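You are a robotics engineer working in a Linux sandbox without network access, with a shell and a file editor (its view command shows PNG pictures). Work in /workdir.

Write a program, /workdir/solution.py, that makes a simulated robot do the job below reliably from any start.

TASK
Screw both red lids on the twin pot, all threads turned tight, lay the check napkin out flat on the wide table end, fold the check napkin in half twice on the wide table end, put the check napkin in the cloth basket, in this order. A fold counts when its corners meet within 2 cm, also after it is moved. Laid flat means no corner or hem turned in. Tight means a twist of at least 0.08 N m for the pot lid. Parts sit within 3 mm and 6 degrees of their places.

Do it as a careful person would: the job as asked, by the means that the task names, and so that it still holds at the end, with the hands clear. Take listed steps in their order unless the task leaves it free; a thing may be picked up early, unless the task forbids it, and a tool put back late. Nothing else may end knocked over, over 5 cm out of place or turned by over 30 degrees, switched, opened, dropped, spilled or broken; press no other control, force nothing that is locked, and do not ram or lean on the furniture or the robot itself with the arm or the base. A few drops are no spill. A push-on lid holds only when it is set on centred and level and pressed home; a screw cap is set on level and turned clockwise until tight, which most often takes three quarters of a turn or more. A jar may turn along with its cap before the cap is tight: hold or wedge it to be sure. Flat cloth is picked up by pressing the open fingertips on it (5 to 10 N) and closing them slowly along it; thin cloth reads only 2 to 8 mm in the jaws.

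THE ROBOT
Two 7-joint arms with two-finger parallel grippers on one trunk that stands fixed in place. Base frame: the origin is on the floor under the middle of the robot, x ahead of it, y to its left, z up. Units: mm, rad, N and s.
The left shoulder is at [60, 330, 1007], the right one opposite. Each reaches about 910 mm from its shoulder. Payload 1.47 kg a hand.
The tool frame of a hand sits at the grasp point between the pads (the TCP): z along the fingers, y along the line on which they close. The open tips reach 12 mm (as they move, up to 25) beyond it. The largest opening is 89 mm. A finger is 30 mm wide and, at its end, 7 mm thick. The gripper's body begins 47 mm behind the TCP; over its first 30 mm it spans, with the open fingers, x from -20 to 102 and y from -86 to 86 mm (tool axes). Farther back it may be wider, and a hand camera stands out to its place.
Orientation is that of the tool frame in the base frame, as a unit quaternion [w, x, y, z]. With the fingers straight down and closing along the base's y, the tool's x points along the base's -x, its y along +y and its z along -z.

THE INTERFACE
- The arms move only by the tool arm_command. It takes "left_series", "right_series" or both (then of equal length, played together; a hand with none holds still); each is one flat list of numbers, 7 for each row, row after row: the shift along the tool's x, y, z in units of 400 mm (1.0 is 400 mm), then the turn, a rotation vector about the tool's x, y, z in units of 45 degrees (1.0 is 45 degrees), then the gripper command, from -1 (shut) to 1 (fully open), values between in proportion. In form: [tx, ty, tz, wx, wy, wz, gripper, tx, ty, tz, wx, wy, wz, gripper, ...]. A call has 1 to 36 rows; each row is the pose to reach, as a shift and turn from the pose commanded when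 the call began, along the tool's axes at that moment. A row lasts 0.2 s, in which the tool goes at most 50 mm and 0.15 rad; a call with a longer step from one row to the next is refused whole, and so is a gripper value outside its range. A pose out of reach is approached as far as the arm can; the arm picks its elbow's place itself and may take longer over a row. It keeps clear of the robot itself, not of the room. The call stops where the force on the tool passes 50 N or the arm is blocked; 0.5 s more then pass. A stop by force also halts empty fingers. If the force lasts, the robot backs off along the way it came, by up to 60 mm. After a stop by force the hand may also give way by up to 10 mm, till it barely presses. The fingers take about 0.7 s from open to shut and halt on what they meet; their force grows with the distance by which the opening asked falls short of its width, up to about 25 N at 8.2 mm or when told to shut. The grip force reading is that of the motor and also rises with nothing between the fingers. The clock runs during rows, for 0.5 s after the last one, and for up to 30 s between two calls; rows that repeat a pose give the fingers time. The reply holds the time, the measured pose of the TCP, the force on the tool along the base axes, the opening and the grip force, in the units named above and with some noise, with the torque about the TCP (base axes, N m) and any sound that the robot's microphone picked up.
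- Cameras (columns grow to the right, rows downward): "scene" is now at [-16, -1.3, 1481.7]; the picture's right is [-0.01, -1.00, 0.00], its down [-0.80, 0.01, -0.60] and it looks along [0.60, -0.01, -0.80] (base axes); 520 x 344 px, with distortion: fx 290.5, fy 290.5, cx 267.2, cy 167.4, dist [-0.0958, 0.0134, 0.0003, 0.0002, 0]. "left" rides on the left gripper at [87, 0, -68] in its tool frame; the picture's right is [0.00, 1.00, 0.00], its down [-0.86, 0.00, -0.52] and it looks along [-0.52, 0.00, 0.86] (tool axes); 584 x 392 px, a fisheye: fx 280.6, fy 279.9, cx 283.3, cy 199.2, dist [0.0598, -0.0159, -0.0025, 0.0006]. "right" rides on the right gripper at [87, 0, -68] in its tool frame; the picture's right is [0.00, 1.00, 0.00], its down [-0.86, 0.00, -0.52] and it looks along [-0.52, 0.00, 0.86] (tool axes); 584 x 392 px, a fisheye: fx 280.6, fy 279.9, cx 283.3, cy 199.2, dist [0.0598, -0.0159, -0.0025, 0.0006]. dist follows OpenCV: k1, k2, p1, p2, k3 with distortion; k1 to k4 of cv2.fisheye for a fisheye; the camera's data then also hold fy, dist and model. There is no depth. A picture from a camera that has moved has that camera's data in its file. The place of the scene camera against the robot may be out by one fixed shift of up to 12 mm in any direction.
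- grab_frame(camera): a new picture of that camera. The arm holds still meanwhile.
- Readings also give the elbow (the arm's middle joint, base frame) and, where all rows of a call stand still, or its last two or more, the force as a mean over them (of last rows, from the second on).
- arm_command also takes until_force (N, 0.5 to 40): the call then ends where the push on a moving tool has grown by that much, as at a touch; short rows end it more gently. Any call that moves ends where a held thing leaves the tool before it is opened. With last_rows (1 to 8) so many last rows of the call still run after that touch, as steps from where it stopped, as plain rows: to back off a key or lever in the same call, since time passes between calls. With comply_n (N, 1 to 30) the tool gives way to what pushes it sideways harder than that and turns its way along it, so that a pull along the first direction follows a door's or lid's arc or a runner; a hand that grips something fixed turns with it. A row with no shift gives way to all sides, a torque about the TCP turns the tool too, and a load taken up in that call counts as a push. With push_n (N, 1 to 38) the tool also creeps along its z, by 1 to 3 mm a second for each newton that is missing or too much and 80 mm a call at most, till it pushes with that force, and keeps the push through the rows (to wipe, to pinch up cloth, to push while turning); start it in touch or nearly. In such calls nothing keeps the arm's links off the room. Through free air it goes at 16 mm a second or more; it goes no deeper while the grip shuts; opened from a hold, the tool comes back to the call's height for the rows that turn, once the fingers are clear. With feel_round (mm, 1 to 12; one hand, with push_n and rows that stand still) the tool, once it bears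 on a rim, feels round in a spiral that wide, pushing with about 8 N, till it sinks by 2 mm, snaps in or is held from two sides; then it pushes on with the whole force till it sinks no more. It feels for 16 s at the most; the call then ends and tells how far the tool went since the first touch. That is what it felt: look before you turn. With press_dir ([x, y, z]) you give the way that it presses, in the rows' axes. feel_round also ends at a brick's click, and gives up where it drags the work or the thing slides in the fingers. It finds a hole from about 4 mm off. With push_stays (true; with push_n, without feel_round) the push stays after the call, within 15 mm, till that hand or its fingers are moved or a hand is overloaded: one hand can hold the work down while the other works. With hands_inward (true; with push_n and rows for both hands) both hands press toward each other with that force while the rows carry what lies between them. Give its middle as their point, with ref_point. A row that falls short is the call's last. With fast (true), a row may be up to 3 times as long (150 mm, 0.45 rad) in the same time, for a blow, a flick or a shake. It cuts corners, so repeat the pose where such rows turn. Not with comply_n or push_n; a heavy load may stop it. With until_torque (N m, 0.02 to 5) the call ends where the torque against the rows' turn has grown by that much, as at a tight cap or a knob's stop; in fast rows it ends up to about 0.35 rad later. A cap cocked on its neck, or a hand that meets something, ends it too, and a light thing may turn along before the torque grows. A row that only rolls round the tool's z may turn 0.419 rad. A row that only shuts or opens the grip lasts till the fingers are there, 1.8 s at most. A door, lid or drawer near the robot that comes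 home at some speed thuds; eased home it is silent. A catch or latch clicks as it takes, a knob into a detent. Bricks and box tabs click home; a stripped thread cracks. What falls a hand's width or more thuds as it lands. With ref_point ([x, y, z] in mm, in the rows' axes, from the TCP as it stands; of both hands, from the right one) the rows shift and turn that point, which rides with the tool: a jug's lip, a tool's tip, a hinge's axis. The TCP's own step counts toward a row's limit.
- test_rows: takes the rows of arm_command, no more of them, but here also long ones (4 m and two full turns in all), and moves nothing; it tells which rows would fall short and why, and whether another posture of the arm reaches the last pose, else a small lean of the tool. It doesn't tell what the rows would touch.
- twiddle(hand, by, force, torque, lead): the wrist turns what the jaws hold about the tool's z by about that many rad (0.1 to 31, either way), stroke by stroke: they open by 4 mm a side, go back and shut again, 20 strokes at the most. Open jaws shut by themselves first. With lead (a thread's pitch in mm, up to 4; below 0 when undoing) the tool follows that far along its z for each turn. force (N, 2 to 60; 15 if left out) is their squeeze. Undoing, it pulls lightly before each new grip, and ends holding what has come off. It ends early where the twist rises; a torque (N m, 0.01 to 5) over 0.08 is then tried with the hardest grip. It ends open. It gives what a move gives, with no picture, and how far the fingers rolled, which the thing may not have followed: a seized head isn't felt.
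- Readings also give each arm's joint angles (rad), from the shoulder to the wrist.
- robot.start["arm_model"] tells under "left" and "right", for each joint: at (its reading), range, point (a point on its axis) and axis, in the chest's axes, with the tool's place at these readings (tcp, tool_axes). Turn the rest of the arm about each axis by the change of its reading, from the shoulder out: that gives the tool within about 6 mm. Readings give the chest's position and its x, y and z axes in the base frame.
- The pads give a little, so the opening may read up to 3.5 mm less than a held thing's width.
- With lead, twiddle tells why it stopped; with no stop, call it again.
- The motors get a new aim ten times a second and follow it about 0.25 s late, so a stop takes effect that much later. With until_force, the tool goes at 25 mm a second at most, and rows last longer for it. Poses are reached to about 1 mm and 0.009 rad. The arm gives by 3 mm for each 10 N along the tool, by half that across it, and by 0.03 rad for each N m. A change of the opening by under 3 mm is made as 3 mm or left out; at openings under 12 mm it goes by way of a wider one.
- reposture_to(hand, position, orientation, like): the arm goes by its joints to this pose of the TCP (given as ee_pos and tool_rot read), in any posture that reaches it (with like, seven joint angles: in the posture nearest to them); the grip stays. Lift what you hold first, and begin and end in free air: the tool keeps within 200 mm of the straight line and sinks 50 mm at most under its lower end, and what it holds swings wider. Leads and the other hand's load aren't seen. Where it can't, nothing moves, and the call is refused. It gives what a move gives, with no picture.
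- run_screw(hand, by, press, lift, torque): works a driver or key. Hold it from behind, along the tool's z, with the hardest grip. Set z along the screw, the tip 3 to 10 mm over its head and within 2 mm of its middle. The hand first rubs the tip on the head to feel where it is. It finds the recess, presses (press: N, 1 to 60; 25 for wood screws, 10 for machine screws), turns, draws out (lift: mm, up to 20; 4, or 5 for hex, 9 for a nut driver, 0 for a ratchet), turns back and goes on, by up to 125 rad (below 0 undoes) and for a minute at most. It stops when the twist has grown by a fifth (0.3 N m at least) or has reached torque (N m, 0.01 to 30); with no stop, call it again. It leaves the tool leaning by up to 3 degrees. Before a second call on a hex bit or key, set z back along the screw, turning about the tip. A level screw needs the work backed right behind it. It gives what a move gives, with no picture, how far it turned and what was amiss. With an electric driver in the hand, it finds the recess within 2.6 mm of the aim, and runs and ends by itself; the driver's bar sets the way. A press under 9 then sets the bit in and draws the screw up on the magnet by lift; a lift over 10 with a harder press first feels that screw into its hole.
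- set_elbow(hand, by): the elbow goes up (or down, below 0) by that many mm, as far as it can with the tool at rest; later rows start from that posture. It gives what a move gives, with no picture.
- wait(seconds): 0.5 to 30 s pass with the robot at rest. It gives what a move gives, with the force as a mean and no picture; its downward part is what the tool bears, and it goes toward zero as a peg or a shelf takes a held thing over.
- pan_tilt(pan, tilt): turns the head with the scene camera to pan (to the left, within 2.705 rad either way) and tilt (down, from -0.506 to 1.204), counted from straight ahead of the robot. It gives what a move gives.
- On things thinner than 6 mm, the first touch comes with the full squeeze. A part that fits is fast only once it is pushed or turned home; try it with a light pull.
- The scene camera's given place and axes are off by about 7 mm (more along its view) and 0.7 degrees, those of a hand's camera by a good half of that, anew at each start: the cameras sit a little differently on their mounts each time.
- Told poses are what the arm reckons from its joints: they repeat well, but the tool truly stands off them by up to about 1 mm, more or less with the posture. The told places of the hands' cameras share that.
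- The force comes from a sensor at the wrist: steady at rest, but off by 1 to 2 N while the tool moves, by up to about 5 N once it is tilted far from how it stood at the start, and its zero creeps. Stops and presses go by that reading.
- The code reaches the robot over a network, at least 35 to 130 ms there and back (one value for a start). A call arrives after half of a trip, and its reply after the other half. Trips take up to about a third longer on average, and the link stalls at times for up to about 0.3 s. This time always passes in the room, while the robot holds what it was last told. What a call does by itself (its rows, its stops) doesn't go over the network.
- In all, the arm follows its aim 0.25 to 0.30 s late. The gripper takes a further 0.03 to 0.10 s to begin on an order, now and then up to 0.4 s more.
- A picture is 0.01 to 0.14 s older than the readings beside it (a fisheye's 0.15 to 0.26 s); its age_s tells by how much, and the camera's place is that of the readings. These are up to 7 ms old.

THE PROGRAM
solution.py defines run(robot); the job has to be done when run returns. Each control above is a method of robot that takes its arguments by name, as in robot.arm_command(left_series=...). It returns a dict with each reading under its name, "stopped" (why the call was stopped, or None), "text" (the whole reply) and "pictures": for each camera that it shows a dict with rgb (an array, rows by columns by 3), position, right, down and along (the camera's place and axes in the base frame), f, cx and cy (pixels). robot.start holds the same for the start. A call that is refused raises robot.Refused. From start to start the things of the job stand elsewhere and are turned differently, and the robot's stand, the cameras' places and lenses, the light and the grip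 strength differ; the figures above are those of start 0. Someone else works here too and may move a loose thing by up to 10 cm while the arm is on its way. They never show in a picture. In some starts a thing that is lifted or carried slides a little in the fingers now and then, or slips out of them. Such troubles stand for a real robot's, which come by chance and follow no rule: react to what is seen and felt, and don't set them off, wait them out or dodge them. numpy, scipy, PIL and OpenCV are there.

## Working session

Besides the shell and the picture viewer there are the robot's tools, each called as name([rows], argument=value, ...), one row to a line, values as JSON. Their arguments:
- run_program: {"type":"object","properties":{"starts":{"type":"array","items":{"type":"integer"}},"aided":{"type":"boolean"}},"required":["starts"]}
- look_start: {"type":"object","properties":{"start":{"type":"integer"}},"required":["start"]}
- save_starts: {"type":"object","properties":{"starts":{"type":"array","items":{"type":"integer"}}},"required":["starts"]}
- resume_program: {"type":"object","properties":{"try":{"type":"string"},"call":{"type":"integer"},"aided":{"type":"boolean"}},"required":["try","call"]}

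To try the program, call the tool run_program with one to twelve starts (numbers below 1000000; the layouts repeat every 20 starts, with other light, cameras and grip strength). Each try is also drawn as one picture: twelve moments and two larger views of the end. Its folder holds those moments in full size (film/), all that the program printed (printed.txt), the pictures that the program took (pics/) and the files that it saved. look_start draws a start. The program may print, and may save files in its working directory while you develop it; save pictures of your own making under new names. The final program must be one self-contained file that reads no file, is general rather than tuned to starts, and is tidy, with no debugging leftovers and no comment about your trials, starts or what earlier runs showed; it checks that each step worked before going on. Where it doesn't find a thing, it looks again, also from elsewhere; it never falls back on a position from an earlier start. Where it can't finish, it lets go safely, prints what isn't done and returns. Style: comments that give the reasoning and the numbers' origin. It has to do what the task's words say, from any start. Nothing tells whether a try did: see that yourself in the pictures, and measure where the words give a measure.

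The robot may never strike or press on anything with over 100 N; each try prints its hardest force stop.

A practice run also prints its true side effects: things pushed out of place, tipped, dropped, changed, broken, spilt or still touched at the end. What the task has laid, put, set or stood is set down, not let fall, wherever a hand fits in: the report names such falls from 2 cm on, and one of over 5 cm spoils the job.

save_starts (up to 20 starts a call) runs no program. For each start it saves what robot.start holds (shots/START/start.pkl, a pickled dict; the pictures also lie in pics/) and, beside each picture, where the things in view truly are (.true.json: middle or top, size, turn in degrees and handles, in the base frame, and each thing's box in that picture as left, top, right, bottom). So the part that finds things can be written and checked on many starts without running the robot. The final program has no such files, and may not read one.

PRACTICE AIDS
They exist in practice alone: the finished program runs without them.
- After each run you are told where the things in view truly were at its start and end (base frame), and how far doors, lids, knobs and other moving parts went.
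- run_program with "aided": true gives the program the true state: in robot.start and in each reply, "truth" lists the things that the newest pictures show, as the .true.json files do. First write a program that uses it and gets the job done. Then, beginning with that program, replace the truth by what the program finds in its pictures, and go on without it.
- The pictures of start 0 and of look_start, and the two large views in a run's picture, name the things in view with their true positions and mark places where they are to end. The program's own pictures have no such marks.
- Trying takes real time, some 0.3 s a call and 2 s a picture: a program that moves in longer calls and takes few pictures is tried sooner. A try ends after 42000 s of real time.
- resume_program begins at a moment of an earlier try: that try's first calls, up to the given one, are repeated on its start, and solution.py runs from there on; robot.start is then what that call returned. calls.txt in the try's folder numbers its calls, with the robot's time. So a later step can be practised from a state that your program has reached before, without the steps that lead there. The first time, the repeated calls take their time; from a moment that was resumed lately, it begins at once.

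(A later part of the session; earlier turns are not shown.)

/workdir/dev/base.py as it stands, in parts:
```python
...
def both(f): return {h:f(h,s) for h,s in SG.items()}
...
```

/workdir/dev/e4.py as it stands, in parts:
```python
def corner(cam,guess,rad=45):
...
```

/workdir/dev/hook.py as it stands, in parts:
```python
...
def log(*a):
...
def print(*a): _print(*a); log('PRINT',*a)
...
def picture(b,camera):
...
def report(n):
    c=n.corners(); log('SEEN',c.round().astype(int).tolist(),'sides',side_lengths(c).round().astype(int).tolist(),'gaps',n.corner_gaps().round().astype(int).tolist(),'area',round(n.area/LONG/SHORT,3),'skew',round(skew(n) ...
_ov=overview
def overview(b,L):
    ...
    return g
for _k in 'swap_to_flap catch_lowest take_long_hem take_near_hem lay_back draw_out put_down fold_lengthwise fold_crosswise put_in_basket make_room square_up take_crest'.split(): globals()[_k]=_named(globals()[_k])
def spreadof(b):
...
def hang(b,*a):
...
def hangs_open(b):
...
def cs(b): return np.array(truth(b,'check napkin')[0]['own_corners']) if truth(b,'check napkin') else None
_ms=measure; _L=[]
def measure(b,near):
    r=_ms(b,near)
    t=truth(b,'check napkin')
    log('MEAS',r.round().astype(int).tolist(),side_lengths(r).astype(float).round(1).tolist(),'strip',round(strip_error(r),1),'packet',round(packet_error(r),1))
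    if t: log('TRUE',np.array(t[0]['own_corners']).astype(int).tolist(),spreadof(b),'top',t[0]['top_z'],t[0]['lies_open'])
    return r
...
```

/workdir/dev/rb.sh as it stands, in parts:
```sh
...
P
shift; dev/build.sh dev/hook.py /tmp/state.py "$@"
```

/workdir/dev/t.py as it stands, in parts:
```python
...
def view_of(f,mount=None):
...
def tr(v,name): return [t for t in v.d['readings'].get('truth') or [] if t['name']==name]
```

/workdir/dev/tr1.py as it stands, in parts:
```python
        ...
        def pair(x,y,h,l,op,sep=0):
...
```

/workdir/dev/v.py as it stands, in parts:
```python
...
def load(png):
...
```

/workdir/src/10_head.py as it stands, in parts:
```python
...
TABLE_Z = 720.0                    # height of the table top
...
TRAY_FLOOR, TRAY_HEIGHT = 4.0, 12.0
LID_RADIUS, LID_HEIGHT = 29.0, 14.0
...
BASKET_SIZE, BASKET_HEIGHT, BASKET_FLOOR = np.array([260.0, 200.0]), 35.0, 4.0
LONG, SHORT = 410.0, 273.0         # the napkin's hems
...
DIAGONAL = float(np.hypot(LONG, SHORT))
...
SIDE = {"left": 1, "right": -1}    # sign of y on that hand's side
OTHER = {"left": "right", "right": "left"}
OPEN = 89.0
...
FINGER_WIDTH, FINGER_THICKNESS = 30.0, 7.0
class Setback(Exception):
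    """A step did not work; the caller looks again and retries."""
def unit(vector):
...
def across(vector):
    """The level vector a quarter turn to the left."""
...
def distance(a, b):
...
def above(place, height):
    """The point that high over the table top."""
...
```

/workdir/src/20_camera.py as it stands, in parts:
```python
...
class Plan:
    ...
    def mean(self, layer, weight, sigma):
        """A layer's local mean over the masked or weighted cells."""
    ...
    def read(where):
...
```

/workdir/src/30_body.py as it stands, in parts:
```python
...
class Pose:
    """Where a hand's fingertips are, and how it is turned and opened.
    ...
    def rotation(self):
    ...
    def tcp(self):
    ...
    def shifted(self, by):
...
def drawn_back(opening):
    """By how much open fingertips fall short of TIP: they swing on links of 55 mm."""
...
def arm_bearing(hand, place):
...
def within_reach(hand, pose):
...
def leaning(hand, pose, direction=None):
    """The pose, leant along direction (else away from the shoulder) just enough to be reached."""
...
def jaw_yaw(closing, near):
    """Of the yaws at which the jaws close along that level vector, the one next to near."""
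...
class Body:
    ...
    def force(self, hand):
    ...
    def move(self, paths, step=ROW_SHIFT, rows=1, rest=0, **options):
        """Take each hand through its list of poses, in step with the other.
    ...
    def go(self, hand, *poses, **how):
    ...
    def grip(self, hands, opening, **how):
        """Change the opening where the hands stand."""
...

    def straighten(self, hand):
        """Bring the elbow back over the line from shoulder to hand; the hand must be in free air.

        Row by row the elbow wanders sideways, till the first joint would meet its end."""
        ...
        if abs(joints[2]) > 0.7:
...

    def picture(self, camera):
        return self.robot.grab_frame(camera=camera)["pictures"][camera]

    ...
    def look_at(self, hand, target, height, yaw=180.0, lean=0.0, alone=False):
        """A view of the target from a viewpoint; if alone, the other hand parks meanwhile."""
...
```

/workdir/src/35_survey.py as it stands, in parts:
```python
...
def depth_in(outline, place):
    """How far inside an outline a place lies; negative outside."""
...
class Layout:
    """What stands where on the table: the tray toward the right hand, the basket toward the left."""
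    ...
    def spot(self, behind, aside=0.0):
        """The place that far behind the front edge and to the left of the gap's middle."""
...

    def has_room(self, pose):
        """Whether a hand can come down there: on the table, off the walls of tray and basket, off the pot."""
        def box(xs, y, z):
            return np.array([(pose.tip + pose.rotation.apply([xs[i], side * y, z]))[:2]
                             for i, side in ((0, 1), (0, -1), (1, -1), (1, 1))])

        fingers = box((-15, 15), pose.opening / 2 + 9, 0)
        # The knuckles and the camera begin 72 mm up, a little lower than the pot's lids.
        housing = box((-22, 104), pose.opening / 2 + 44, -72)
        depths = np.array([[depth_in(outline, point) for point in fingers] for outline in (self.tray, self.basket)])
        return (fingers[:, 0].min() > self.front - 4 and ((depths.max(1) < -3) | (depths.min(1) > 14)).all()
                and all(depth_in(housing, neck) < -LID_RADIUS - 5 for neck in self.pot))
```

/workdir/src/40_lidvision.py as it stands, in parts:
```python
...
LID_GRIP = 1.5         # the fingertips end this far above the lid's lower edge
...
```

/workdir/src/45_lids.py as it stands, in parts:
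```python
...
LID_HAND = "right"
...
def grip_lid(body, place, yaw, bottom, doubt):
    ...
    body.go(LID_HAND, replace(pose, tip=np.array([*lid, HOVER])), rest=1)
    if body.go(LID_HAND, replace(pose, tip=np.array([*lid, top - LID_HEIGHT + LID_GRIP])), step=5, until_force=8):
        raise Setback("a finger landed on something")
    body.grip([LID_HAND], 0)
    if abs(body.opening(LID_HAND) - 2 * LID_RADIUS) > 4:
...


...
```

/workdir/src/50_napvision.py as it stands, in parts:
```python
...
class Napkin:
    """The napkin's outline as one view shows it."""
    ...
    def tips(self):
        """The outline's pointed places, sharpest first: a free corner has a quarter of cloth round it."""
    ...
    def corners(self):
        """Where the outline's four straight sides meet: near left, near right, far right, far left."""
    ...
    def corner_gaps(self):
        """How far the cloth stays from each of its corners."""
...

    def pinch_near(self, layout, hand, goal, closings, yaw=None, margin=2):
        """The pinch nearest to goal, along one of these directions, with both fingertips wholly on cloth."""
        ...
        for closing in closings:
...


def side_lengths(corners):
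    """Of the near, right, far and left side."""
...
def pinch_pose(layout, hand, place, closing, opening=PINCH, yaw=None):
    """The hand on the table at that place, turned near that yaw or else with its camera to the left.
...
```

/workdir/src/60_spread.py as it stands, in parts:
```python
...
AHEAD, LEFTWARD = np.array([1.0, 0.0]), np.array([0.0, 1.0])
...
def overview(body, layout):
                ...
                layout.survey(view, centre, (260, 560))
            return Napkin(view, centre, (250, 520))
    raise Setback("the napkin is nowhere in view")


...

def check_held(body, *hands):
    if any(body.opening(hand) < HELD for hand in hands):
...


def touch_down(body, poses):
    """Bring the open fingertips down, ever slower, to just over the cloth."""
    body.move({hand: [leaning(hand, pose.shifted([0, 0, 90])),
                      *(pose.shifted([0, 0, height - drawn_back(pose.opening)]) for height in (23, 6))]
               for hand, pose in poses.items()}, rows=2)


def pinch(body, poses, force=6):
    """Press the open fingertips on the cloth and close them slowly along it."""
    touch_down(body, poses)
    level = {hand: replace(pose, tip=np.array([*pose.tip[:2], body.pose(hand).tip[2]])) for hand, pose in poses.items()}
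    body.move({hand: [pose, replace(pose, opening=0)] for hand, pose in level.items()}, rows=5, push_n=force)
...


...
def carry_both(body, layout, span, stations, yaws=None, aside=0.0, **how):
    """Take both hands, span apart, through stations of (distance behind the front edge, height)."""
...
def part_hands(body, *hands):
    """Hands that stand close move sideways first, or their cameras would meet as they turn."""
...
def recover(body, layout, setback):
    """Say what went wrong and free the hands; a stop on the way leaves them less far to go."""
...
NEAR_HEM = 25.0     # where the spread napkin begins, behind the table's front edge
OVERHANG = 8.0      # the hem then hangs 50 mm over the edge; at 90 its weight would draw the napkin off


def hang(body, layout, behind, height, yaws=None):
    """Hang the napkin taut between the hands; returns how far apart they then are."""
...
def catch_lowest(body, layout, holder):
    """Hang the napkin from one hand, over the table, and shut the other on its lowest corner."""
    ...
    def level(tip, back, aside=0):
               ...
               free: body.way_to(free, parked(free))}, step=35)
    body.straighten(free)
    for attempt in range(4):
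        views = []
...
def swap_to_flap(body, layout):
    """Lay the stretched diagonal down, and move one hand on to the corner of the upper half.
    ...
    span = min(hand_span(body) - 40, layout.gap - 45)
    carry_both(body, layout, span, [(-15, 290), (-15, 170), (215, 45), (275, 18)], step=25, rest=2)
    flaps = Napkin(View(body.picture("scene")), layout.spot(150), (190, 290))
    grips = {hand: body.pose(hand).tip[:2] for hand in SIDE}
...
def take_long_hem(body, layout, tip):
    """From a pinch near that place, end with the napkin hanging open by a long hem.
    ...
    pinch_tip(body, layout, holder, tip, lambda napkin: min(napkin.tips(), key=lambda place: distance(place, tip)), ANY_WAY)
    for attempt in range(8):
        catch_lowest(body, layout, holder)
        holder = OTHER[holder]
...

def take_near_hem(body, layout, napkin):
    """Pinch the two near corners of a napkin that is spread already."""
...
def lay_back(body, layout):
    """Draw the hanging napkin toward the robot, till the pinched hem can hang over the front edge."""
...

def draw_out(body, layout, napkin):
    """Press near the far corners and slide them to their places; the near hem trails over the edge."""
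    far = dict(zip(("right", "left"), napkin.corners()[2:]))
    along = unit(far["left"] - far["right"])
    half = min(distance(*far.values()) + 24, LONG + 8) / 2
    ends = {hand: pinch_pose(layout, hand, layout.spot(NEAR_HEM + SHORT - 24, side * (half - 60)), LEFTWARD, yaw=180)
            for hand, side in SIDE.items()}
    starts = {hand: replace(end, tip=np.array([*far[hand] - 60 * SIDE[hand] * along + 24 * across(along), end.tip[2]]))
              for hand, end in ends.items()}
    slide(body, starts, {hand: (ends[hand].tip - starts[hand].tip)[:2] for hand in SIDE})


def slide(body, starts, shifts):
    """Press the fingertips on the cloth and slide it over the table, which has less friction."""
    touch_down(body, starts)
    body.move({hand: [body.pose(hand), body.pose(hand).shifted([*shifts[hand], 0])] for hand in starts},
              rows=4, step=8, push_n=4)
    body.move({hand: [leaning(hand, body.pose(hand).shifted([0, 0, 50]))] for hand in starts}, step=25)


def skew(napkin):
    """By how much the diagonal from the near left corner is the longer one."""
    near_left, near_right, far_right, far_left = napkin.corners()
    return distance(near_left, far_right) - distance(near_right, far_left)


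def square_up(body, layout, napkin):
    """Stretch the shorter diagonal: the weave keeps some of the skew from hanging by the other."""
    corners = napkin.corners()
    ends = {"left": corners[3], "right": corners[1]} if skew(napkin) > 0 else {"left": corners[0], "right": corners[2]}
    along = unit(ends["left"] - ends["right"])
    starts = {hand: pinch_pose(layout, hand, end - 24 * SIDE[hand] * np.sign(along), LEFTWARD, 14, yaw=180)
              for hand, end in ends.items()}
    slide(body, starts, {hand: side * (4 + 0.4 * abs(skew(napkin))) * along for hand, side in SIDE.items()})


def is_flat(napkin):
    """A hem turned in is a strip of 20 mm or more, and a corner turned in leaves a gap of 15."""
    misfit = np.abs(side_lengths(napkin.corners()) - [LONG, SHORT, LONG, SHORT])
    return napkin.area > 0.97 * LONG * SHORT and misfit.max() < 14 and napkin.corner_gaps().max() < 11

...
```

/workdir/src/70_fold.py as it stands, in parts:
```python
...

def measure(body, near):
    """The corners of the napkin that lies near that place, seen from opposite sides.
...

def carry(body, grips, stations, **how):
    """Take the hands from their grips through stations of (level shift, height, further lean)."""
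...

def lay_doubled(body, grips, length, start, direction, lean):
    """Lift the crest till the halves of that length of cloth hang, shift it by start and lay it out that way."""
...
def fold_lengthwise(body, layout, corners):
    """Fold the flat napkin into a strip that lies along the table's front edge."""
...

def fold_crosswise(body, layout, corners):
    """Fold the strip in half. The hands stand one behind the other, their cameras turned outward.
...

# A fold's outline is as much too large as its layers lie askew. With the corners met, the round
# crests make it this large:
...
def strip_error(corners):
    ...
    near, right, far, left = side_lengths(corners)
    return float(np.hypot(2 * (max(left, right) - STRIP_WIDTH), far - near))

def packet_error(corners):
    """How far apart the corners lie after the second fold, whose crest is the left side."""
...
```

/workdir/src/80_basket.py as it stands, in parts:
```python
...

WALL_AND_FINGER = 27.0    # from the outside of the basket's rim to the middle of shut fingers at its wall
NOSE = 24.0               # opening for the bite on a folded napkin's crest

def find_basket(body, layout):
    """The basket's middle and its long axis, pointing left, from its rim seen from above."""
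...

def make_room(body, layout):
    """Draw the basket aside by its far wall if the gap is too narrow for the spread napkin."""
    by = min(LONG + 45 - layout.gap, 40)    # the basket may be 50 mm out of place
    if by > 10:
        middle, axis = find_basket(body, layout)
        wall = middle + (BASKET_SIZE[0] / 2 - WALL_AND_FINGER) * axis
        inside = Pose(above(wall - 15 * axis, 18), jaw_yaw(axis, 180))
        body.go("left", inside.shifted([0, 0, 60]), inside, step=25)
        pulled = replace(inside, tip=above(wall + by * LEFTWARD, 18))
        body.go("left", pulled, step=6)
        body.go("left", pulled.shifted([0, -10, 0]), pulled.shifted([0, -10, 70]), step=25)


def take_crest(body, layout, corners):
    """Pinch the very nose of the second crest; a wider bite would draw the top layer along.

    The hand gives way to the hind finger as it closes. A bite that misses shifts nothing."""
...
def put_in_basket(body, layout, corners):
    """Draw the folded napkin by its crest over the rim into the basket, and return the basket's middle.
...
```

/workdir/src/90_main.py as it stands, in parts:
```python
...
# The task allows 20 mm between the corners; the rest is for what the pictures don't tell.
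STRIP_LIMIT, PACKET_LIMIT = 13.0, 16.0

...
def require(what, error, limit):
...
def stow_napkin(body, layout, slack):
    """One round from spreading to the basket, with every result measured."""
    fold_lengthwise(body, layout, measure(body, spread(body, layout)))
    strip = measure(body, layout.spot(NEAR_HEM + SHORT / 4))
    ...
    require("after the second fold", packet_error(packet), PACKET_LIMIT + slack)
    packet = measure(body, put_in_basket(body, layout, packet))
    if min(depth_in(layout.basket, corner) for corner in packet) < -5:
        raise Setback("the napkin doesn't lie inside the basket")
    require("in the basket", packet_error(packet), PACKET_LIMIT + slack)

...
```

View /tmp/m.png

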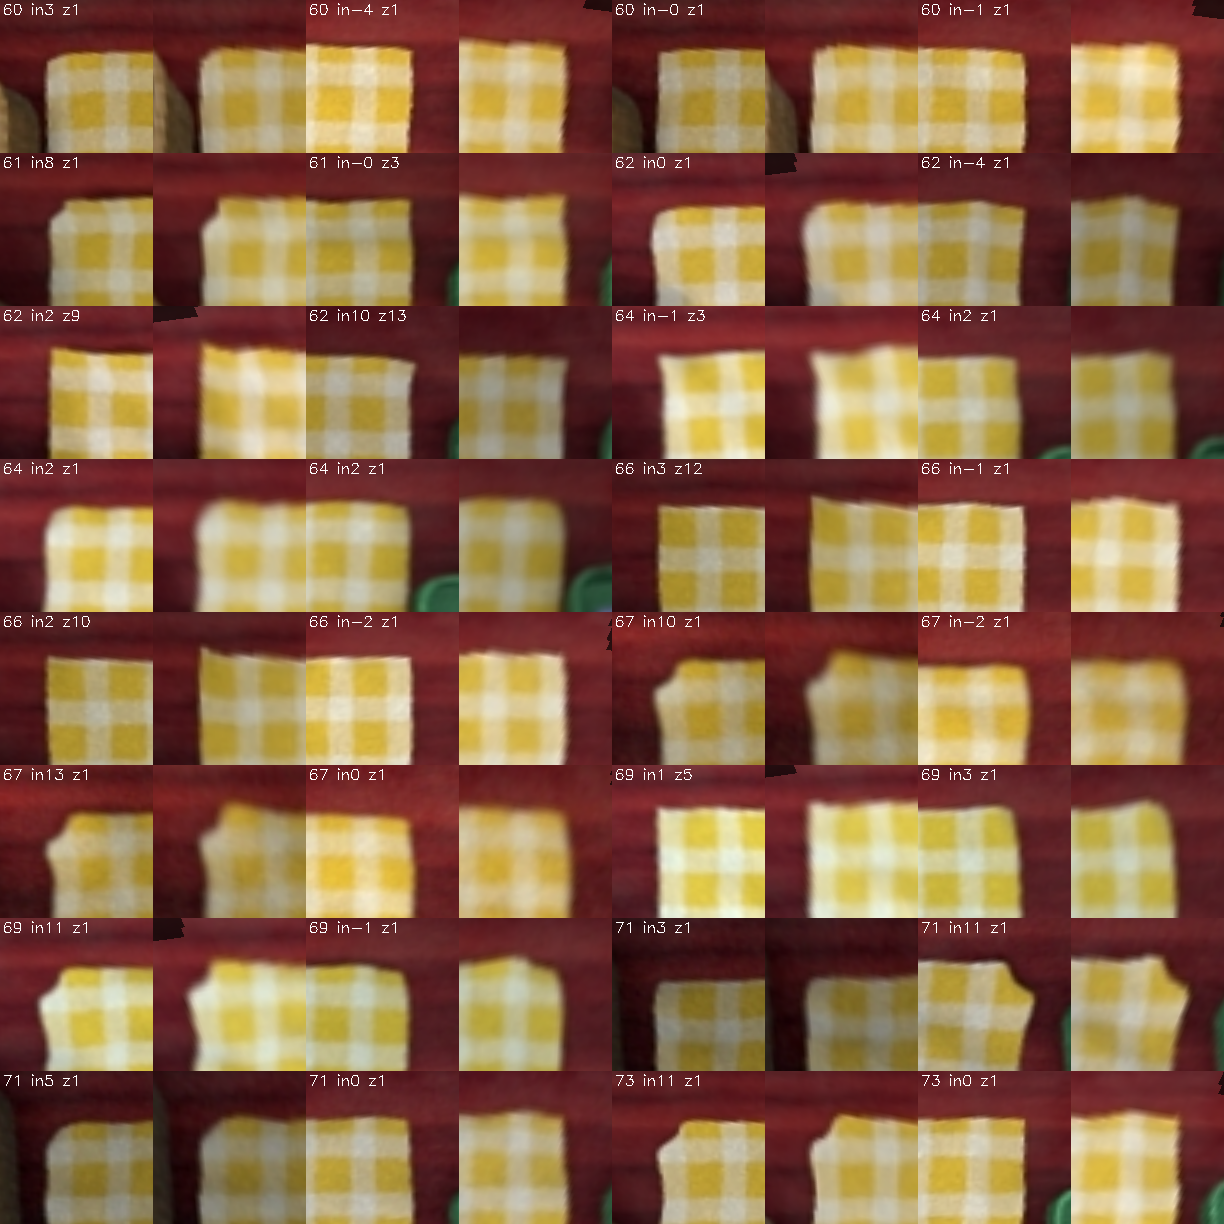

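```bash
cd /workdir && for s in 61 62 64 67 69 71 73; do echo == $s; dev/top.sh 056_start$s | grep -v "^  M \|lids" | sed -E 's/#[0-9]+//g; s/ \[([0-9]+) l:(c.)@[0-9]+ r:(c.)@[0-9]+\]/[\1 \2\3]/g' | cut -c1-230; done | grep -B1 -A1 "NEAR\|==" | head -70
```

```text
== 61

--
  {[400,229,405,262] gaps [6,3,7,9] area 0.888 skew -8} draw_out 
  {[337,286,452,291] gaps [5,3,38,7] area 1.025 skew 81} NEAR[334 c0c1]  
  {[409,270,414,271] gaps [10,18,1,6] area 0.994 skew -9} draw_out 
--
  {[406,254,406,264] gaps [4,1,3,9] area 0.947 skew -22} draw_out 
  {[396,264,415,295] gaps [4,0,9,6] area 1.02 skew 30} NEAR 
   !!  napkin: stopped in row 7 (right hand): the held thing left the tool; the commanded pose is
--
  {[405,260,406,249] gaps [1,5,8,5] area 0.928 skew 8} draw_out 
  {[352,292,448,289] gaps [16,3,37,4] area 1.019 skew 106} NEAR 
   !!  napkin: no place to pinch the napkin
--
  {[410,269,403,258] gaps [6,3,1,6] area 0.963 skew -26} draw_out 
  {[352,280,443,303] gaps [8,6,28,7] area 1.03 skew 79} NEAR[341 c3c2]  
   !!  napkin: the napkin is not in the fingers
--
  {[410,259,413,254] gaps [1,3,15,3] area 0.952 skew 7} draw_out 
  {[385,269,440,274] gaps [6,1,30,5] area 1.005 skew 42} NEAR[382 c1c0]  
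  {[412,261,413,256] gaps [1,3,11,3] area 0.963 skew 7} draw_out 
--
  {[399,250,409,260] gaps [2,9,10,2] area 0.924 skew -3} draw_out 
  {[398,268,415,299] gaps [8,4,11,1] area 1.04 skew 28} NEAR 
   !!  napkin: stopped in row 3 (right hand): the held thing left the tool; the commanded pose is
--

== 62

--
  {[340,264,439,242] gaps [10,3,29,14] area 0.889 skew 52} draw_out 
  {[360,280,425,278] gaps [0,9,4,21] area 1.009 skew -43} NEAR[348 c2c3]  
  {[412,241,414,270] gaps [3,1,6,24] area 0.946 skew 23} draw_out 
--
  {[399,253,418,245] gaps [3,2,12,21] area 0.91 skew 25} draw_out 
  {[406,274,409,275] gaps [2,2,6,23] area 1.0 skew 20} NEAR[377 c2c3]  
  {[412,252,415,250] gaps [1,1,4,5] area 0.935 skew 13} draw_out 
--
  {[389,255,408,217] gaps [2,5,10,10] area 0.844 skew 6} draw_out 
  {[403,270,414,274] gaps [2,1,6,19] area 0.995 skew 16} NEAR[375 c2c3]  
  {[410,252,416,252] gaps [15,17,3,5] area 0.933 skew 12} draw_out 
--

== 64

--
  {[408,214,376,252] gaps [3,16,5,10] area 0.818 skew -51} draw_out 
  {[405,275,413,273] gaps [5,1,14,7] area 1.003 skew -12} NEAR[386 c3c2]  
  {[403,254,415,249] gaps [1,1,8,7] area 0.925 skew -15} draw_out 
--

== 67

--
  {[407,232,403,266] gaps [7,2,9,16] area 0.904 skew 0} draw_out 
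  {[412,268,408,276] gaps [5,1,5,12] area 0.999 skew -5} NEAR[382 c0c1]  
  {[413,257,412,260] gaps [3,0,6,12] area 0.963 skew -7} draw_out 
--

== 69

--
  {[388,249,418,245] gaps [3,2,10,4] area 0.895 skew 1} draw_out 
  {[335,278,446,279] gaps [3,3,17,21] area 1.006 skew -37} NEAR[350 c3c2]  
  {[414,250,407,250] gaps [2,0,3,4] area 0.927 skew -15} draw_out 
--

== 71
```

```bash
cd /workdir && cat > dev/blunt.py <<'E'
exec(open('/workdir/dev/t.py').read())
import re,sys
R=[]
for f in sorted(glob.glob('/workdir/runs/'+sys.argv[1]+'/log.txt')):
    L=open(f).read().split('\n')
    for i,l in enumerate(L):
        if l.startswith('>> fold_lengthwise'):
            pics=[re.match(r'#(\d+) pic (\w+)',x) for x in L[:i]]; pics=[m for m in pics if m][-2:]
            vs=[view_of(f[:-7]+f'v{int(m[1]):03d}_{m[2]}.pkl') for m in pics]; t=tr(vs[1],'check napkin')[0]
            ns=[Napkin(v,t['centre'],(220,330)) for v in vs]; cm=np.mean([n.corners() for n in ns],0); own=np.array(t['own_corners'])
            o=np.array([own[np.linalg.norm(own[:,:2]-c,axis=1).argmin()] for c in cm]); off=np.median(o[:,:2]-cm,0)
            for k in range(4):
                d=unit(np.sign(cm.mean(0)-cm[k])); w=[]
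                for n in ns:
                    P=n.outline; h=P@d; top=P[h<h.min()+3]; w.append(np.ptp(top@across(d)))
                R.append((round(np.mean(w)),f.split('/')[-2][-2:],k,round((o[k,:2]-off-cm[k])@d),int(o[k,2]-720),np.round(w).astype(int).tolist()))
print(np.round([v.place-t['centre'] for v in vs]))
for r in sorted(R)[::-1][:34]: print(*r)
print([ (r[0],r[3],r[4]) for r in R if r[4]>=8])
E
python3 dev/blunt.py '056_*'; grep -n "fold_lengthwise" -B7 runs/056_start67/log.txt | cut -c1-60 | head -8; grep -c . runs/056_start67/calls.txt; sed -n '120,130p' runs/056_start67/calls.txt | cut -c1-60;  sed -n '139,146p' runs/056_start76/calls.txt | cut -c1-60
```

```text
[[  20.    3.  379.]
 [-126.  -24.  379.]]
28 67 3 10 1 [27, 28]
27 73 3 11 1 [27, 27]
27 69 3 11 1 [27, 27]
27 67 3 13 1 [25, 28]
25 71 2 11 1 [24, 27]
22 73 0 7 11 [21, 23]
21 76 0 9 9 [21, 21]
21 61 3 8 1 [16, 25]
19 76 0 7 9 [18, 20]
18 71 3 5 1 [18, 18]
18 64 3 2 1 [18, 17]
17 69 0 6 9 [16, 18]
17 66 1 3 1 [17, 17]
17 64 0 5 9 [17, 17]
16 62 3 0 1 [14, 17]
16 60 3 3 1 [17, 16]
16 60 3 0 1 [16, 17]
15 69 2 3 1 [14, 16]
14 76 2 1 1 [14, 14]
14 71 0 9 8 [13, 16]
14 69 2 -1 1 [11, 17]
14 67 2 0 1 [11, 17]
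14 67 0 2 1 [14, 14]
14 64 2 2 1 [14, 14]
13 73 2 2 1 [13, 14]
13 73 1 1 1 [14, 13]
13 71 3 3 1 [12, 14]
13 71 1 4 9 [13, 14]
13 71 0 1 1 [13, 13]
13 67 0 -2 1 [13, 13]
13 66 1 2 3 [13, 13]
13 64 2 2 1 [13, 13]
13 61 0 3 1 [14, 13]
13 60 2 -1 1 [11, 14]
[(11, 2, 8), (10, 6, 19), (12, 10, 13), (10, 2, 9), (17, 5, 9), (11, 4, 10), (11, 3, 12), (12, 2, 10), (17, 6, 9), (14, 9, 8), (13, 4, 9), (22, 7, 11), (19, 7, 9), (21, 9, 9)]
157-SEEN [[496, 234], [497, -175], [772, -176], [767, 239]] 
158-#125 t=255.3 R[596,31,266] y180 l[16,0] e0.6 op88.8 F[-0
159-#126 pic right
160-#127 t=261.3 R[568,27,292] y350 l[3,2] e1.0 op88.8 F[0.0
161-#128 pic right
162-MEAS [[493, 235], [493, -175], [768, -174], [763, 239]] 
163-TRUE [[491, 236, 721], [492, -173, 727], [766, -177, 721
164:>> fold_lengthwise
284
120 246.5 s arm_command
121 248.8 s arm_command
122 249.8 s arm_command
123 253.4 s arm_command
124 253.5 s grab_frame
125 255.3 s arm_command
126 255.3 s grab_frame
127 261.3 s arm_command
128 261.4 s grab_frame
129 265.3 s arm_command
130 278.1 s arm_command
139 297.9 s arm_command
140 300.7 s arm_command
141 300.7 s grab_frame
142 304.7 s arm_command
143 304.8 s grab_frame
144 311.0 s arm_command
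145 311.0 s grab_frame
146 320.0 s arm_command
```

```bash
cd /workdir && cp -r src dev/src_056 && python3 - <<'E'
def sub(path, old, new):
    s=open(path).read(); assert s.count(old)==1,(path,s.count(old),old[:60]); open(path,'w').write(s.replace(old,new))
def between(path, a, b, new):
    s=open(path).read(); i=s.index(a); j=s.index(b,i) if b else len(s); open(path,'w').write(s[:i]+new+s[j:])

# ---- body
between('src/30_body.py','    def straighten(self, hand):','    def picture(self, camera):','''    def reposture(self, hand, pose, like):
        """Go to a pose in free air by the joints, in the posture nearest to like; if refused, stay."""
        with suppress(self.robot.Refused):
            self.readings.update(self.robot.reposture_to(
                hand=hand, position=pose.tcp.tolist(), orientation=np.roll(pose.rotation.as_quat(), 1).tolist(),
                like=[float(angle) for angle in like]))

    def straighten(self, hand):
        """Bring the elbow back over the line from shoulder to hand.

        Row by row the elbow wanders sideways, till the first joint would meet its end."""
        joints, pose = self.readings[hand + "_joint angles"], self.pose(hand)
        if abs(joints[2]) > 0.7:
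            turn = arm_bearing(hand, pose.tip)
            first, last = SIDE[hand] * np.radians([-turn, pose.yaw - turn - 180])
            self.reposture(hand, pose, [first, 0.2, 0.0, joints[3], 0.0, 1.2, last])

''')

# ---- survey
between('src/35_survey.py','    def has_room(self, pose):',None,'''    def has_room(self, pose):
        """Whether a hand can come down there: on the table, off the walls of tray and basket, off the pot."""
        def shadow(xs, splay, heights):
            points = [(x, side * (pose.opening / 2 + splay), -z) for x in xs for side in (1, -1) for z in heights]
            return cv2.convexHull(np.float32(pose.tip + pose.rotation.apply(points))[:, :2].copy())[:, 0]

        def off_walls(outline, splay, height):
            fingers = shadow((-20, 20), splay, (0, height))
            return (not cv2.intersectConvexConvex(fingers, np.float32(outline))[0]
                    or all(depth_in(outline, point) > 8 for point in fingers))

        # The fingers' backs splay out as they rise. The knuckles and the camera begin 72 mm up,
        # a little lower than the pot's lids.
        return (shadow((-15, 15), 9, [0])[:, 0].min() > self.front - 4
                and off_walls(self.tray, 15, TRAY_HEIGHT) and off_walls(self.basket, 33, BASKET_HEIGHT)
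                and all(depth_in(shadow((-22, 104), 44, [72]), neck) < -LID_RADIUS - 5 for neck in self.pot))
''')

# ---- lids
sub('src/45_lids.py','''    if body.go(LID_HAND, replace(pose, tip=np.array([*lid, top - LID_HEIGHT + LID_GRIP])), step=5, until_force=8):
        raise Setback("a finger landed on something")
''','''    free, goal = body.force(LID_HAND)[2], replace(pose, tip=np.array([*lid, top - LID_HEIGHT + LID_GRIP]))
    if (body.go(LID_HAND, goal, step=5, until_force=5) or body.force(LID_HAND)[2] > free + 3.5
            or distance(body.pose(LID_HAND).tip, goal.tip) > 3):
        raise Setback("a finger landed on something")
''')

# ---- napkin vision
sub('src/50_napvision.py','''    def pinch_near(self''','''    def bluntness(self, corner):
        """The outline's width 3 mm in from its end at that corner; blur makes it 10 for a sharp one."""
        outward = unit(np.sign(corner - self.middle))
        reach = self.outline @ outward
        return np.ptp(self.outline[reach > reach.max() - 3] @ across(outward))

    def pinch_near(self''')

# ---- spread
P='src/60_spread.py'
sub(P,'''            return Napkin(view, centre, (250, 520))
''','''            # The floor is as pale as the napkin's white, so the plan begins behind the front edge.
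            return Napkin(view, layout.spot(8 + 210), (210, 520))
''')
sub(P,'''def check_held(body''','''def two_views(body, near, height, lean, floor=0.0):
    """The napkin near that place, seen with the camera turned toward the robot and away from it.

    A hand camera's tilt shifts what it sees by up to 10 mm; in the mean of the two views that cancels."""
    hand = "left" if near[1] > 60 else "right"
    back = np.clip(180 - 170 * SIDE[hand], *(arm_bearing(hand, near) + np.array([15, 345])))
    views = [body.look_at(hand, above(near, 0), height, *how, alone=True) for how in ((180, lean), (back, 0))]
    return [Napkin(view, near, (220, 330), TABLE_Z + floor + 2) for view in views]


def mean_corners(views):
    return np.mean([napkin.corners() for napkin in views], 0)


def check_held(body''')
between(P,'def touch_down(body, poses):','def pinch(body','''def touch_down(body, poses):
    """Bring the fingertips down to just over the cloth; from the basket's height on, by feel."""
    def at(pose, height):
        return pose.shifted([0, 0, height - drawn_back(pose.opening)])

    body.move({hand: [leaning(hand, at(pose, 100)), at(pose, BASKET_HEIGHT + 10)] for hand, pose in poses.items()}, rows=2)
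    if body.move({hand: [at(pose, 6)] for hand, pose in poses.items()}, step=5, until_force=8):
        raise Setback("a finger landed on something")


''')
sub(P,'''    body.straighten(free)
    for attempt in range(4):''','''    body.reposture(free, level(above(place, 225), 150, -110 * SIDE[free]), LEVEL_POSTURE)
    for attempt in range(4):''')
sub(P,'''OVERHANG = 8.0      # the hem then hangs 50 mm over the edge; at 90 its weight would draw the napkin off
''','''OVERHANG = 8.0      # the hem then hangs 50 mm over the edge; at 90 its weight would draw the napkin off
# Joint angles that hold a hand level with the elbow up. Left to itself it may swing 300 mm out to the side.
LEVEL_POSTURE = (0.5, 0.1, -0.5, 2.7, 2.0, 1.6, -2.8)
''')
sub(P,'''    carry_both(body, layout, span, [(-15, 290), (-15, 170), (215, 45), (275, 18)], step=25, rest=2)
''','''    carry_both(body, layout, span, [(-15, 290), (-15, 170), (215, 60), (275, BASKET_HEIGHT + 7)], aside=10, step=25, rest=2)
''')
between(P,'    for attempt in range(8):\n        catch_lowest','def take_near_hem','''    misses = 0
    while misses < 4:
        catch_lowest(body, layout, holder)
        holder = OTHER[holder]
        misses += 1
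        # A caught corner leaves the jaws on the camera's side, which so must face the other hand.
        # Each grip lies 15 to 35 mm in from its corner.
        if hang(body, layout, 150, 400, {hand: 180 - 90 * side for hand, side in SIDE.items()}) > DIAGONAL - 60:
            holder = swap_to_flap(body, layout)
            span = hang(body, layout, 260, SHORT + 20, {OTHER[holder]: 180 + 90 * SIDE[holder]})
            if LONG - 90 < span < LONG + 10 and hangs_open(body):
                return
        body.grip([OTHER[holder]], OPEN)
    raise Setback("found no long hem")


'''.replace('    misses = 0\n    while misses < 4:\n','    for _ in range(4):\n').replace('        misses += 1\n',''))
between(P,'def draw_out(body',None,'''def draw_out(body, layout, napkin):
    """Press near the far corners and slide them to their places; the near hem trails over the edge."""
    far = dict(zip(("right", "left"), napkin.corners()[2:]))
    along = unit(far["left"] - far["right"])
    half = min(distance(*far.values()) + 24, LONG + 8) / 2
    ends = {hand: pinch_pose(layout, hand, layout.spot(NEAR_HEM + SHORT - 24, side * (half - 60)), LEFTWARD, yaw=180)
            for hand, side in SIDE.items()}
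    starts = {hand: replace(end, tip=np.array([*far[hand] - 60 * SIDE[hand] * along + 24 * across(along), end.tip[2]]))
              for hand, end in ends.items()}
    touch_down(body, starts)
    slide(body, {hand: (ends[hand].tip - starts[hand].tip)[:2] for hand in SIDE})


def slide(body, shifts):
    """Press the fingertips on the cloth under them and slide it over the table, which has less friction."""
    body.move({hand: [body.pose(hand), body.pose(hand).shifted([*shift, 0])] for hand, shift in shifts.items()},
              rows=5, step=8, push_n=5.5)
    body.move({hand: [leaning(hand, body.pose(hand).shifted([0, 0, 50]))] for hand in shifts}, step=25)


def is_flat(napkin):
    """A hem turned in is a strip of 20 mm or more, and so is the gap at a corner turned in."""
    misfit = np.abs(side_lengths(napkin.corners()) - [LONG, SHORT, LONG, SHORT])
    return napkin.area > 0.96 * LONG * SHORT and misfit.max() < 15 and napkin.corner_gaps().max() < 15


def spread(body, layout):
    """Work from any heap to a napkin that lies open, and return its middle."""
    step, draws = None, 0
    for _ in range(20):
        try:
            napkin = overview(body, layout)
            corners = napkin.corners()
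            if draws and corners[2:, 0].min() < layout.front + NEAR_HEM + SHORT - 14:
                draws -= 1
                draw_out(body, layout, napkin)
                continue
            if is_flat(napkin) and corners[:, 0].min() > layout.front + 10:
                return napkin.middle
            draws = 0
            if step is take_long_hem and napkin.area > 0.85 * LONG * SHORT:
                step = take_near_hem
                take_near_hem(body, layout, napkin)
            else:
                step = take_long_hem
                # Of a napkin that lies folded, the far right corner is a loose one.
                take_long_hem(body, layout, corners[2] if napkin.corner_gaps().max() < 15 else napkin.tips()[0])
            lay_back(body, layout)
            draws = 2
        except Setback as setback:
            recover(body, layout, setback)
            draws = 0
    raise Setback("the napkin doesn't come to lie flat")


def skew(corners):
    """By how much the diagonal from the near left corner is the longer one."""
    return distance(corners[0], corners[2]) - distance(corners[1], corners[3])


def corner_press(layout, hand, place):
    """The shut hand with the lowest part of its fingertips on that place."""
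    for closing, yaw in ((AHEAD, 180 + 90 * SIDE[hand]), (LEFTWARD, 180)):
        with suppress(Setback):
            pose = pinch_pose(layout, hand, place, closing, 0, yaw)
            tilt = np.hypot(*pose.lean)
            if tilt == 0 or closing is LEFTWARD:
                return pinch_pose(layout, hand, place + 12 * np.divide(pose.lean, max(tilt, 10)), closing, 0, yaw)
    raise Setback("no room to press a corner")


def iron(body, layout, corners, tucked, ends, stretch):
    """Press two opposite corners flat, and then slide each that far outward.

    A tip that stands up is brushed outward. One that is tucked down props up a little tent,
    which is pressed inward so that the tip stays where it is."""
    paths, shifts = {}, {}
    for hand, index in ends.items():
        inward = np.sign(corners.mean(0) - corners[index])
        press = corner_press(layout, hand, corners[index] + 7 * inward)
        first, second = ((-3, 12), (6, 3)) if tucked[index] else ((12, 6), (-1, 4))
        paths[hand] = [press.shifted([*by * inward, height]) for by, height in (first, second)]
        shifts[hand] = stretch * unit(corners[index] - corners.mean(0)) - 6 * tucked[index] * inward
    touch_down(body, {hand: path[0].shifted([0, 0, -6]) for hand, path in paths.items()})
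    body.move({hand: path[1:] for hand, path in paths.items()}, rows=4)
    slide(body, shifts)


def smooth(body, layout, middle):
    """Make the open napkin square and its corners flat, and return the corners.

    The weave keeps some skew from hanging by a diagonal, and the tips keep their creases:
    a curled one would turn in as the hem lands in a fold."""
    diagonals = [{"left": 0, "right": 2}, {"left": 3, "right": 1}]
    for attempt in range(4):
        views = two_views(body, middle, 300, 0)
        corners = mean_corners(views)
        # Each corner is judged in the view from across the napkin, where only a tent looks blunt.
        tucked = [views[index // 2].bluntness(corner) > 19 for index, corner in enumerate(corners)]
        longer, shorter = diagonals if skew(corners) > 0 else diagonals[::-1]
        if attempt and abs(skew(corners)) < 5 + 2 * attempt and not any(tucked):
            return corners
        if attempt < 3:
            if not attempt or any(tucked[index] for index in longer.values()):
                iron(body, layout, corners, tucked, longer, 1)
            iron(body, layout, corners, tucked, shorter, 3 + 0.4 * abs(skew(corners)))
    raise Setback("a corner doesn't come to lie flat")
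''')

# ---- fold
P='src/70_fold.py'
between(P,'def measure(body, near):','def carry(body','''def measure(body, near, floor=0.0):
    """The corners of the folded napkin near that place, seen from as nearly overhead as can be."""
    return mean_corners(two_views(body, near, 380, 16, floor))


def lean_needed(*poses):
    """How far ahead hands must lean to reach all of these poses, each a dict by hand."""
    for extra in range(0, 60, 2):
        if all(within_reach(hand, leant(pose, extra)) for pair in poses for hand, pose in pair.items()):
            return extra
    return np.inf


def leant(pose, extra):
    return replace(pose, lean=np.add(pose.lean, extra * AHEAD))


def in_step(poses):
    """The poses, all leant ahead as far as the farthest needs, so that the hands keep their distance."""
    extra = lean_needed(poses)
    if extra == np.inf:
        raise Setback("out of the arms' reach")
    return {hand: leant(pose, extra) for hand, pose in poses.items()}


''')
between(P,'def carry(body','def lay_doubled','''def follow(body, legs, **how):
    legs = [in_step(leg) for leg in legs]
    body.move({hand: [leg[hand] for leg in legs] for hand in legs[0]}, **how)


def carry(body, grips, stations, **how):
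    """Take the hands from their grips through stations of (level shift, height, further lean)."""
    follow(body, [{hand: Pose(above(pose.tip[:2] + shift, height), pose.yaw, np.add(pose.lean, lean))
                   for hand, pose in grips.items()} for shift, height, lean in stations], **how)
    check_held(body, *grips)


def leave_crest(body, hands, crest, onward):
    """Let go of a crest that high, and tip it over onward with the hind finger on the way up."""
    body.grip(hands, 0.75 * crest + 3)
    follow(body, [{hand: body.pose(hand).shifted([*ahead * onward, rise]) for hand in hands}
                  for ahead, rise in ((0, 0.6 * crest), (crest, 0.7 * crest), (crest, 70))], step=15)


''')
between(P,'def fold_crosswise','# A fold\'s outline','''def plan_crosswise(layout, hems, along):
    """The grips for the second fold and the y at which its lay starts, with the least lean that reaches.

    The hands stand one behind the other, their cameras turned outward. The near one leans out of
    the far one's way; the arms aren't mirror images, so the left one has to lean more."""
    def grips(far, extra, shift=0.0, height=0.0):
        rows = ((far, 17, 0, extra), (OTHER[far], SHORT / 2 - 20, 180 * SIDE[far], extra + (10 if far == "left" else 17)))
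        # A leaning finger touches with its near corner.
        return {hand: Pose(above(hems + inward * across(along) + shift * LEFTWARD,
                                 height + FINGER_WIDTH / 2 * np.sin(np.radians(lean))),
                           jaw_yaw(along, 180) + turn, -lean * across(along), OPEN) for hand, inward, turn, lean in rows}

    # The lay is 220 long, and the open fingers go on for 85 before they are higher than the basket.
    middle, options = layout.spot(0)[1], []
    for far in SIDE:
        for start in np.arange(middle + layout.gap / 2 - 305, middle - layout.gap / 2 + 15, -10):
            extra = lean_needed(*(grips(far, 0, y - hems[1], height)
                                  for y, height in ((hems[1], 190), (start, 190), (start + 220, 5))))
            # Among equals, the arms stay farthest apart where the lay is centred a little to the far hand's side.
            options.append((extra + 10 * (far == "right") + abs(start + 110 - 60 * SIDE[far]) / 100, far, extra, start))
    _, far, extra, start = min(options, default=(0, "", np.inf, 0))
    if extra > 30:
        raise Setback("no room or reach for the second fold")
    return grips(far, extra), start


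def fold_crosswise(body, layout, corners):
    """Fold the strip in half. Each degree by which the grips' line is askew parts the corners by 6 mm.

    The lower layer lags some 8 mm behind the upper one, so only wide open fingers gather both."""
    near_left, near_right, far_right, far_left = corners
    along = unit(near_left + far_left - near_right - far_right)
    hems = (far_left + far_right) / 2 - along    # the half underneath goes the longer way round the crest
    grips, start = plan_crosswise(layout, hems, along)
    body.move({hand: [leaning(hand, pose.shifted([0, 150 * SIDE[hand], 130]))] for hand, pose in grips.items()})
    pinch(body, grips, force=5)
    lay_doubled(body, grips, LONG, (start - hems[1]) * LEFTWARD, along, 0)
    part_hands(body, *SIDE)


''')
sub(P,'far - near))','far - near - 6))')

# ---- basket
P='src/80_basket.py'
sub(P,"WALL_AND_FINGER = 27.0    # from the outside of the basket's rim to the middle of shut fingers at its wall\nNOSE = 24.0               # opening","WALL_AND_FINGER = 22.0    # from the outside of the basket's rim to the middle of a finger edgewise at its wall\nNOSE = 24.0               # opening")
between(P,'def make_room','def take_crest','''def make_room(body, layout):
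    """Draw the basket aside if the gap is too narrow for the spread napkin and the fingers at its hems.

    Two fingers side by side on its left wall also turn it square."""
    by = min(LONG + 60 - layout.gap, 38)    # the basket may be 50 mm out of place
    if by > 10:
        middle, _ = find_basket(body, layout)
        wall = middle + (BASKET_SIZE[0] / 2 - WALL_AND_FINGER) * LEFTWARD
        inside = Pose(above(wall - 25 * LEFTWARD, 16), 270, opening=50)
        touch_down(body, {"left": leaning("left", inside.shifted([0, 0, -6]))})
        pulled = replace(body.pose("left"), tip=above(wall + by * LEFTWARD, 16))
        body.go("left", pulled, step=6)
        body.go("left", pulled.shifted([0, -10, 0]), pulled.shifted([0, -10, 70]), step=25)


''')
P='src/90_main.py'
sub(P,'measure(body, spread(body, layout)))','smooth(body, layout, spread(body, layout)))')
sub(P,'packet = measure(body, put_in_basket(body, layout, packet))','packet = measure(body, put_in_basket(body, layout, packet), BASKET_FLOOR + 2)')
sub(P,'require("in the basket", packet_error(packet), PACKET_LIMIT + slack)','require("in the basket", packet_error(packet), PACKET_LIMIT + 3 + slack)')
sub(P,'13.0, 16.0','15.0, 16.0')

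# ---- hook
P='dev/hook.py'
sub(P,'round(skew(n))','round(skew(c))')
sub(P,'make_room square_up take_crest','make_room iron smooth take_crest')
sub(P,"def measure(b,near):\n    r=_ms(b,near)","def measure(b,near,*a):\n    r=_ms(b,near,*a)")
open(P,'a').write('''_tv=two_views
def two_views(b,near,height,*a):
    r=_tv(b,near,height,*a)
    if height==300:
        c=mean_corners(r); own=cs(b); s=''
        if own is not None:
            o=np.array([own[np.linalg.norm(own[:,:2]-p,axis=1).argmin()] for p in c]); off=np.median(o[:,:2]-c,0)
            s=' '.join(f"c{np.linalg.norm(own[:,:2]-c[k],axis=1).argmin()}:in{(o[k,:2]-off-c[k])@unit(np.sign(c.mean(0)-c[k])):.0f}z{o[k,2]-720:.0f}" for k in range(4))+f' off{off.round()} tskew {skew(o[:,:2]):.0f}'
        log('FLAT blunt',[int(r[k//2].bluntness(c[k])) for k in range(4)],'skew',round(skew(c)),side_lengths(c).round().astype(int).tolist(),s)
    return r
_pc=plan_crosswise
def plan_crosswise(*a):
    g,s=_pc(*a); log('PLAN',{h:np.round(p.lean).tolist() for h,p in g.items()},round(s)); return g,s
''')
E
sed -i 's#/^OPEN/#/^FLAT|^PLAN/{s=$0; gsub(/, /,",",s); printf "\\n  %s ",s} /^OPEN/#' dev/top.sh
cat > dev/i1.py <<'E'
def run(robot):
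    b,L=start(robot)
    try:
        mid=L.spot(NEAR_HEM+SHORT/2)
        fold_lengthwise(b,L,smooth(b,L,mid))
        strip=measure(b,L.spot(NEAR_HEM+SHORT/4))
        fold_crosswise(b,L,strip)
        packet=measure(b,L.spot(NEAR_HEM+SHORT/4,70))
    except Setback as e: print(e)
E
cat > /tmp/chk.py <<'E'
exec(open('/workdir/dev/t.py').read())
for front,mid,gap in ((330,71,440),(330,-17,470),(330,133,482),(380,33,436),(380,-24,512),(380,100,470),(430,-69,482),(430,23,464),(480,27,516),(480,96,512),(530,-105,470)):
    L=Layout(); L.front=front
    L.tray=np.array([[front+55,mid-gap/2],[front+255,mid-gap/2],[front+255,mid-gap/2-168],[front+55,mid-gap/2-168]],float)
    L.basket=np.array([[front+45,mid+gap/2],[front+245,mid+gap/2],[front+245,mid+gap/2+250],[front+45,mid+gap/2+250]],float)
    L.pot=[np.array([front+205,mid-gap/2-43.]),np.array([front+205,mid-gap/2-125.])]
    g,s=plan_crosswise(L,np.array([front+167.,mid]),LEFTWARD)
    c=np.array([L.spot(30,207),L.spot(30,-207),L.spot(303,-207),L.spot(303,207)]); o=[]
    for k,h in enumerate(('left','right','right','left')):
        try: p=corner_press(L,h,c[k]+7*np.sign(c.mean(0)-c[k])); o.append((round(p.yaw),int(np.hypot(*p.lean))))
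        except Setback as e: o.append('NO')
    print(front,mid,gap,{h[0]:int(p.lean[0]) for h,p in g.items()},s,o)
E
python3 /tmp/chk.py
```

```text
330 71 440 {'l': 0, 'r': 10} -54.0 [(270, 0), (90, 0), (90, 0), (270, 0)]
330 -17 470 {'l': 0, 'r': 10} -87.0 [(270, 0), (90, 0), (90, 0), (270, 0)]
330 133 482 {'l': 0, 'r': 10} -51.0 [(270, 0), (90, 0), (90, 0), (270, 0)]
380 33 436 {'l': 0, 'r': 10} -54.0 ['NO', (90, 0), (90, 0), (270, 0)]
380 -24 512 {'l': 0, 'r': 10} -73.0 [(270, 0), (90, 0), (90, 0), (270, 0)]
380 100 470 {'l': 0, 'r': 10} -50.0 [(270, 0), (90, 0), (90, 0), (270, 0)]
430 -69 482 {'l': 6, 'r': 16} -133.0 [(270, 0), (90, 0), (90, 0), (270, 0)]
430 23 464 {'l': 0, 'r': 10} -50.0 [(270, 0), (90, 0), (90, 0), (270, 0)]
480 27 516 {'l': 0, 'r': 10} -30.0 [(270, 0), (90, 0), (180, 10), (180, 8)]
480 96 512 {'l': 0, 'r': 10} -33.0 [(270, 0), (90, 0), (180, 16), (180, 6)]
530 -105 470 {'r': 4, 'l': 21} -195.0 [(270, 0), (90, 0), (180, 18), (180, 30)]
```

```bash
cd /workdir && python3 - <<'E'
import json,glob,numpy as np
for s in range(20):
    o={}
    for f in glob.glob(f'/workdir/shots/{s}/**/*.true.json',recursive=True):
        T=json.load(open(f)); T=T if isinstance(T,list) else T.get('things',T)
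        for t in T: o[t['name']]=t
    print(s,' '.join(f"{n.split()[-1]}{np.round(t['centre'][:3 if abs(t['centre'][2]-735)>25 else 2]).astype(int).tolist()}".replace(' ','') for n,t in o.items() if n not in('pot lid','wide table end') and 'centre' in t))
E
```

```text
0 pot[602,-281] napkin[581,20] basket[538,342] cloth[481,-601] container[660,-590]
1 pot[733,-419] napkin[731,-79] basket[667,238] cloth[631,-701]
2 pot[538,-239] napkin[531,70] basket[478,394] tray[483,-234]
3 pot[687,-292] napkin[681,21] basket[609,397] cloth[581,-601]
4 pot[580,-205] napkin[581,120] basket[519,438] cloth[481,-501] container[660,-490]
5 pot[594,-239] napkin[581,70] basket[500,425] tray[539,-239]
6 pot[631,-406] napkin[631,-80] basket[566,297] cloth[531,-701]
7 pot[690,-310] napkin[681,21] cloth[581,-601] container[760,-590]
8 pot[583,-296] napkin[581,20] basket[515,438] cloth[481,-601] container[660,-590]
9 pot[683,-279] napkin[681,71] cloth[581,-551] container[760,-540]
10 pot[587,-313] napkin[581,20] basket[530,392] tray[533,-324]
11 pot[638,-282] napkin[631,20] basket[590,350] tray[583,-286]
12 pot[591,-294] napkin[581,20] basket[530,357] tray[536,-291]
13 pot[536,-323] napkin[531,20] basket[476,331] tray[481,-326] brush[645,540]
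14 pot[640,-284] napkin[631,20] basket[589,376] tray[585,-287]
15 pot[638,-285] napkin[631,20] basket[571,359] cloth[531,-601] container[710,-590]
16 pot[533,-192] napkin[531,120] basket[443,497] tray[478,-197]
17 pot[642,-302] napkin[631,20] basket[578,404] tray[588,-309]
18 pot[635,-241] napkin[631,70] basket[560,464] cloth[531,-551]
19 pot[590,-360] napkin[581,-30] basket[511,367] tray[535,-360]
```

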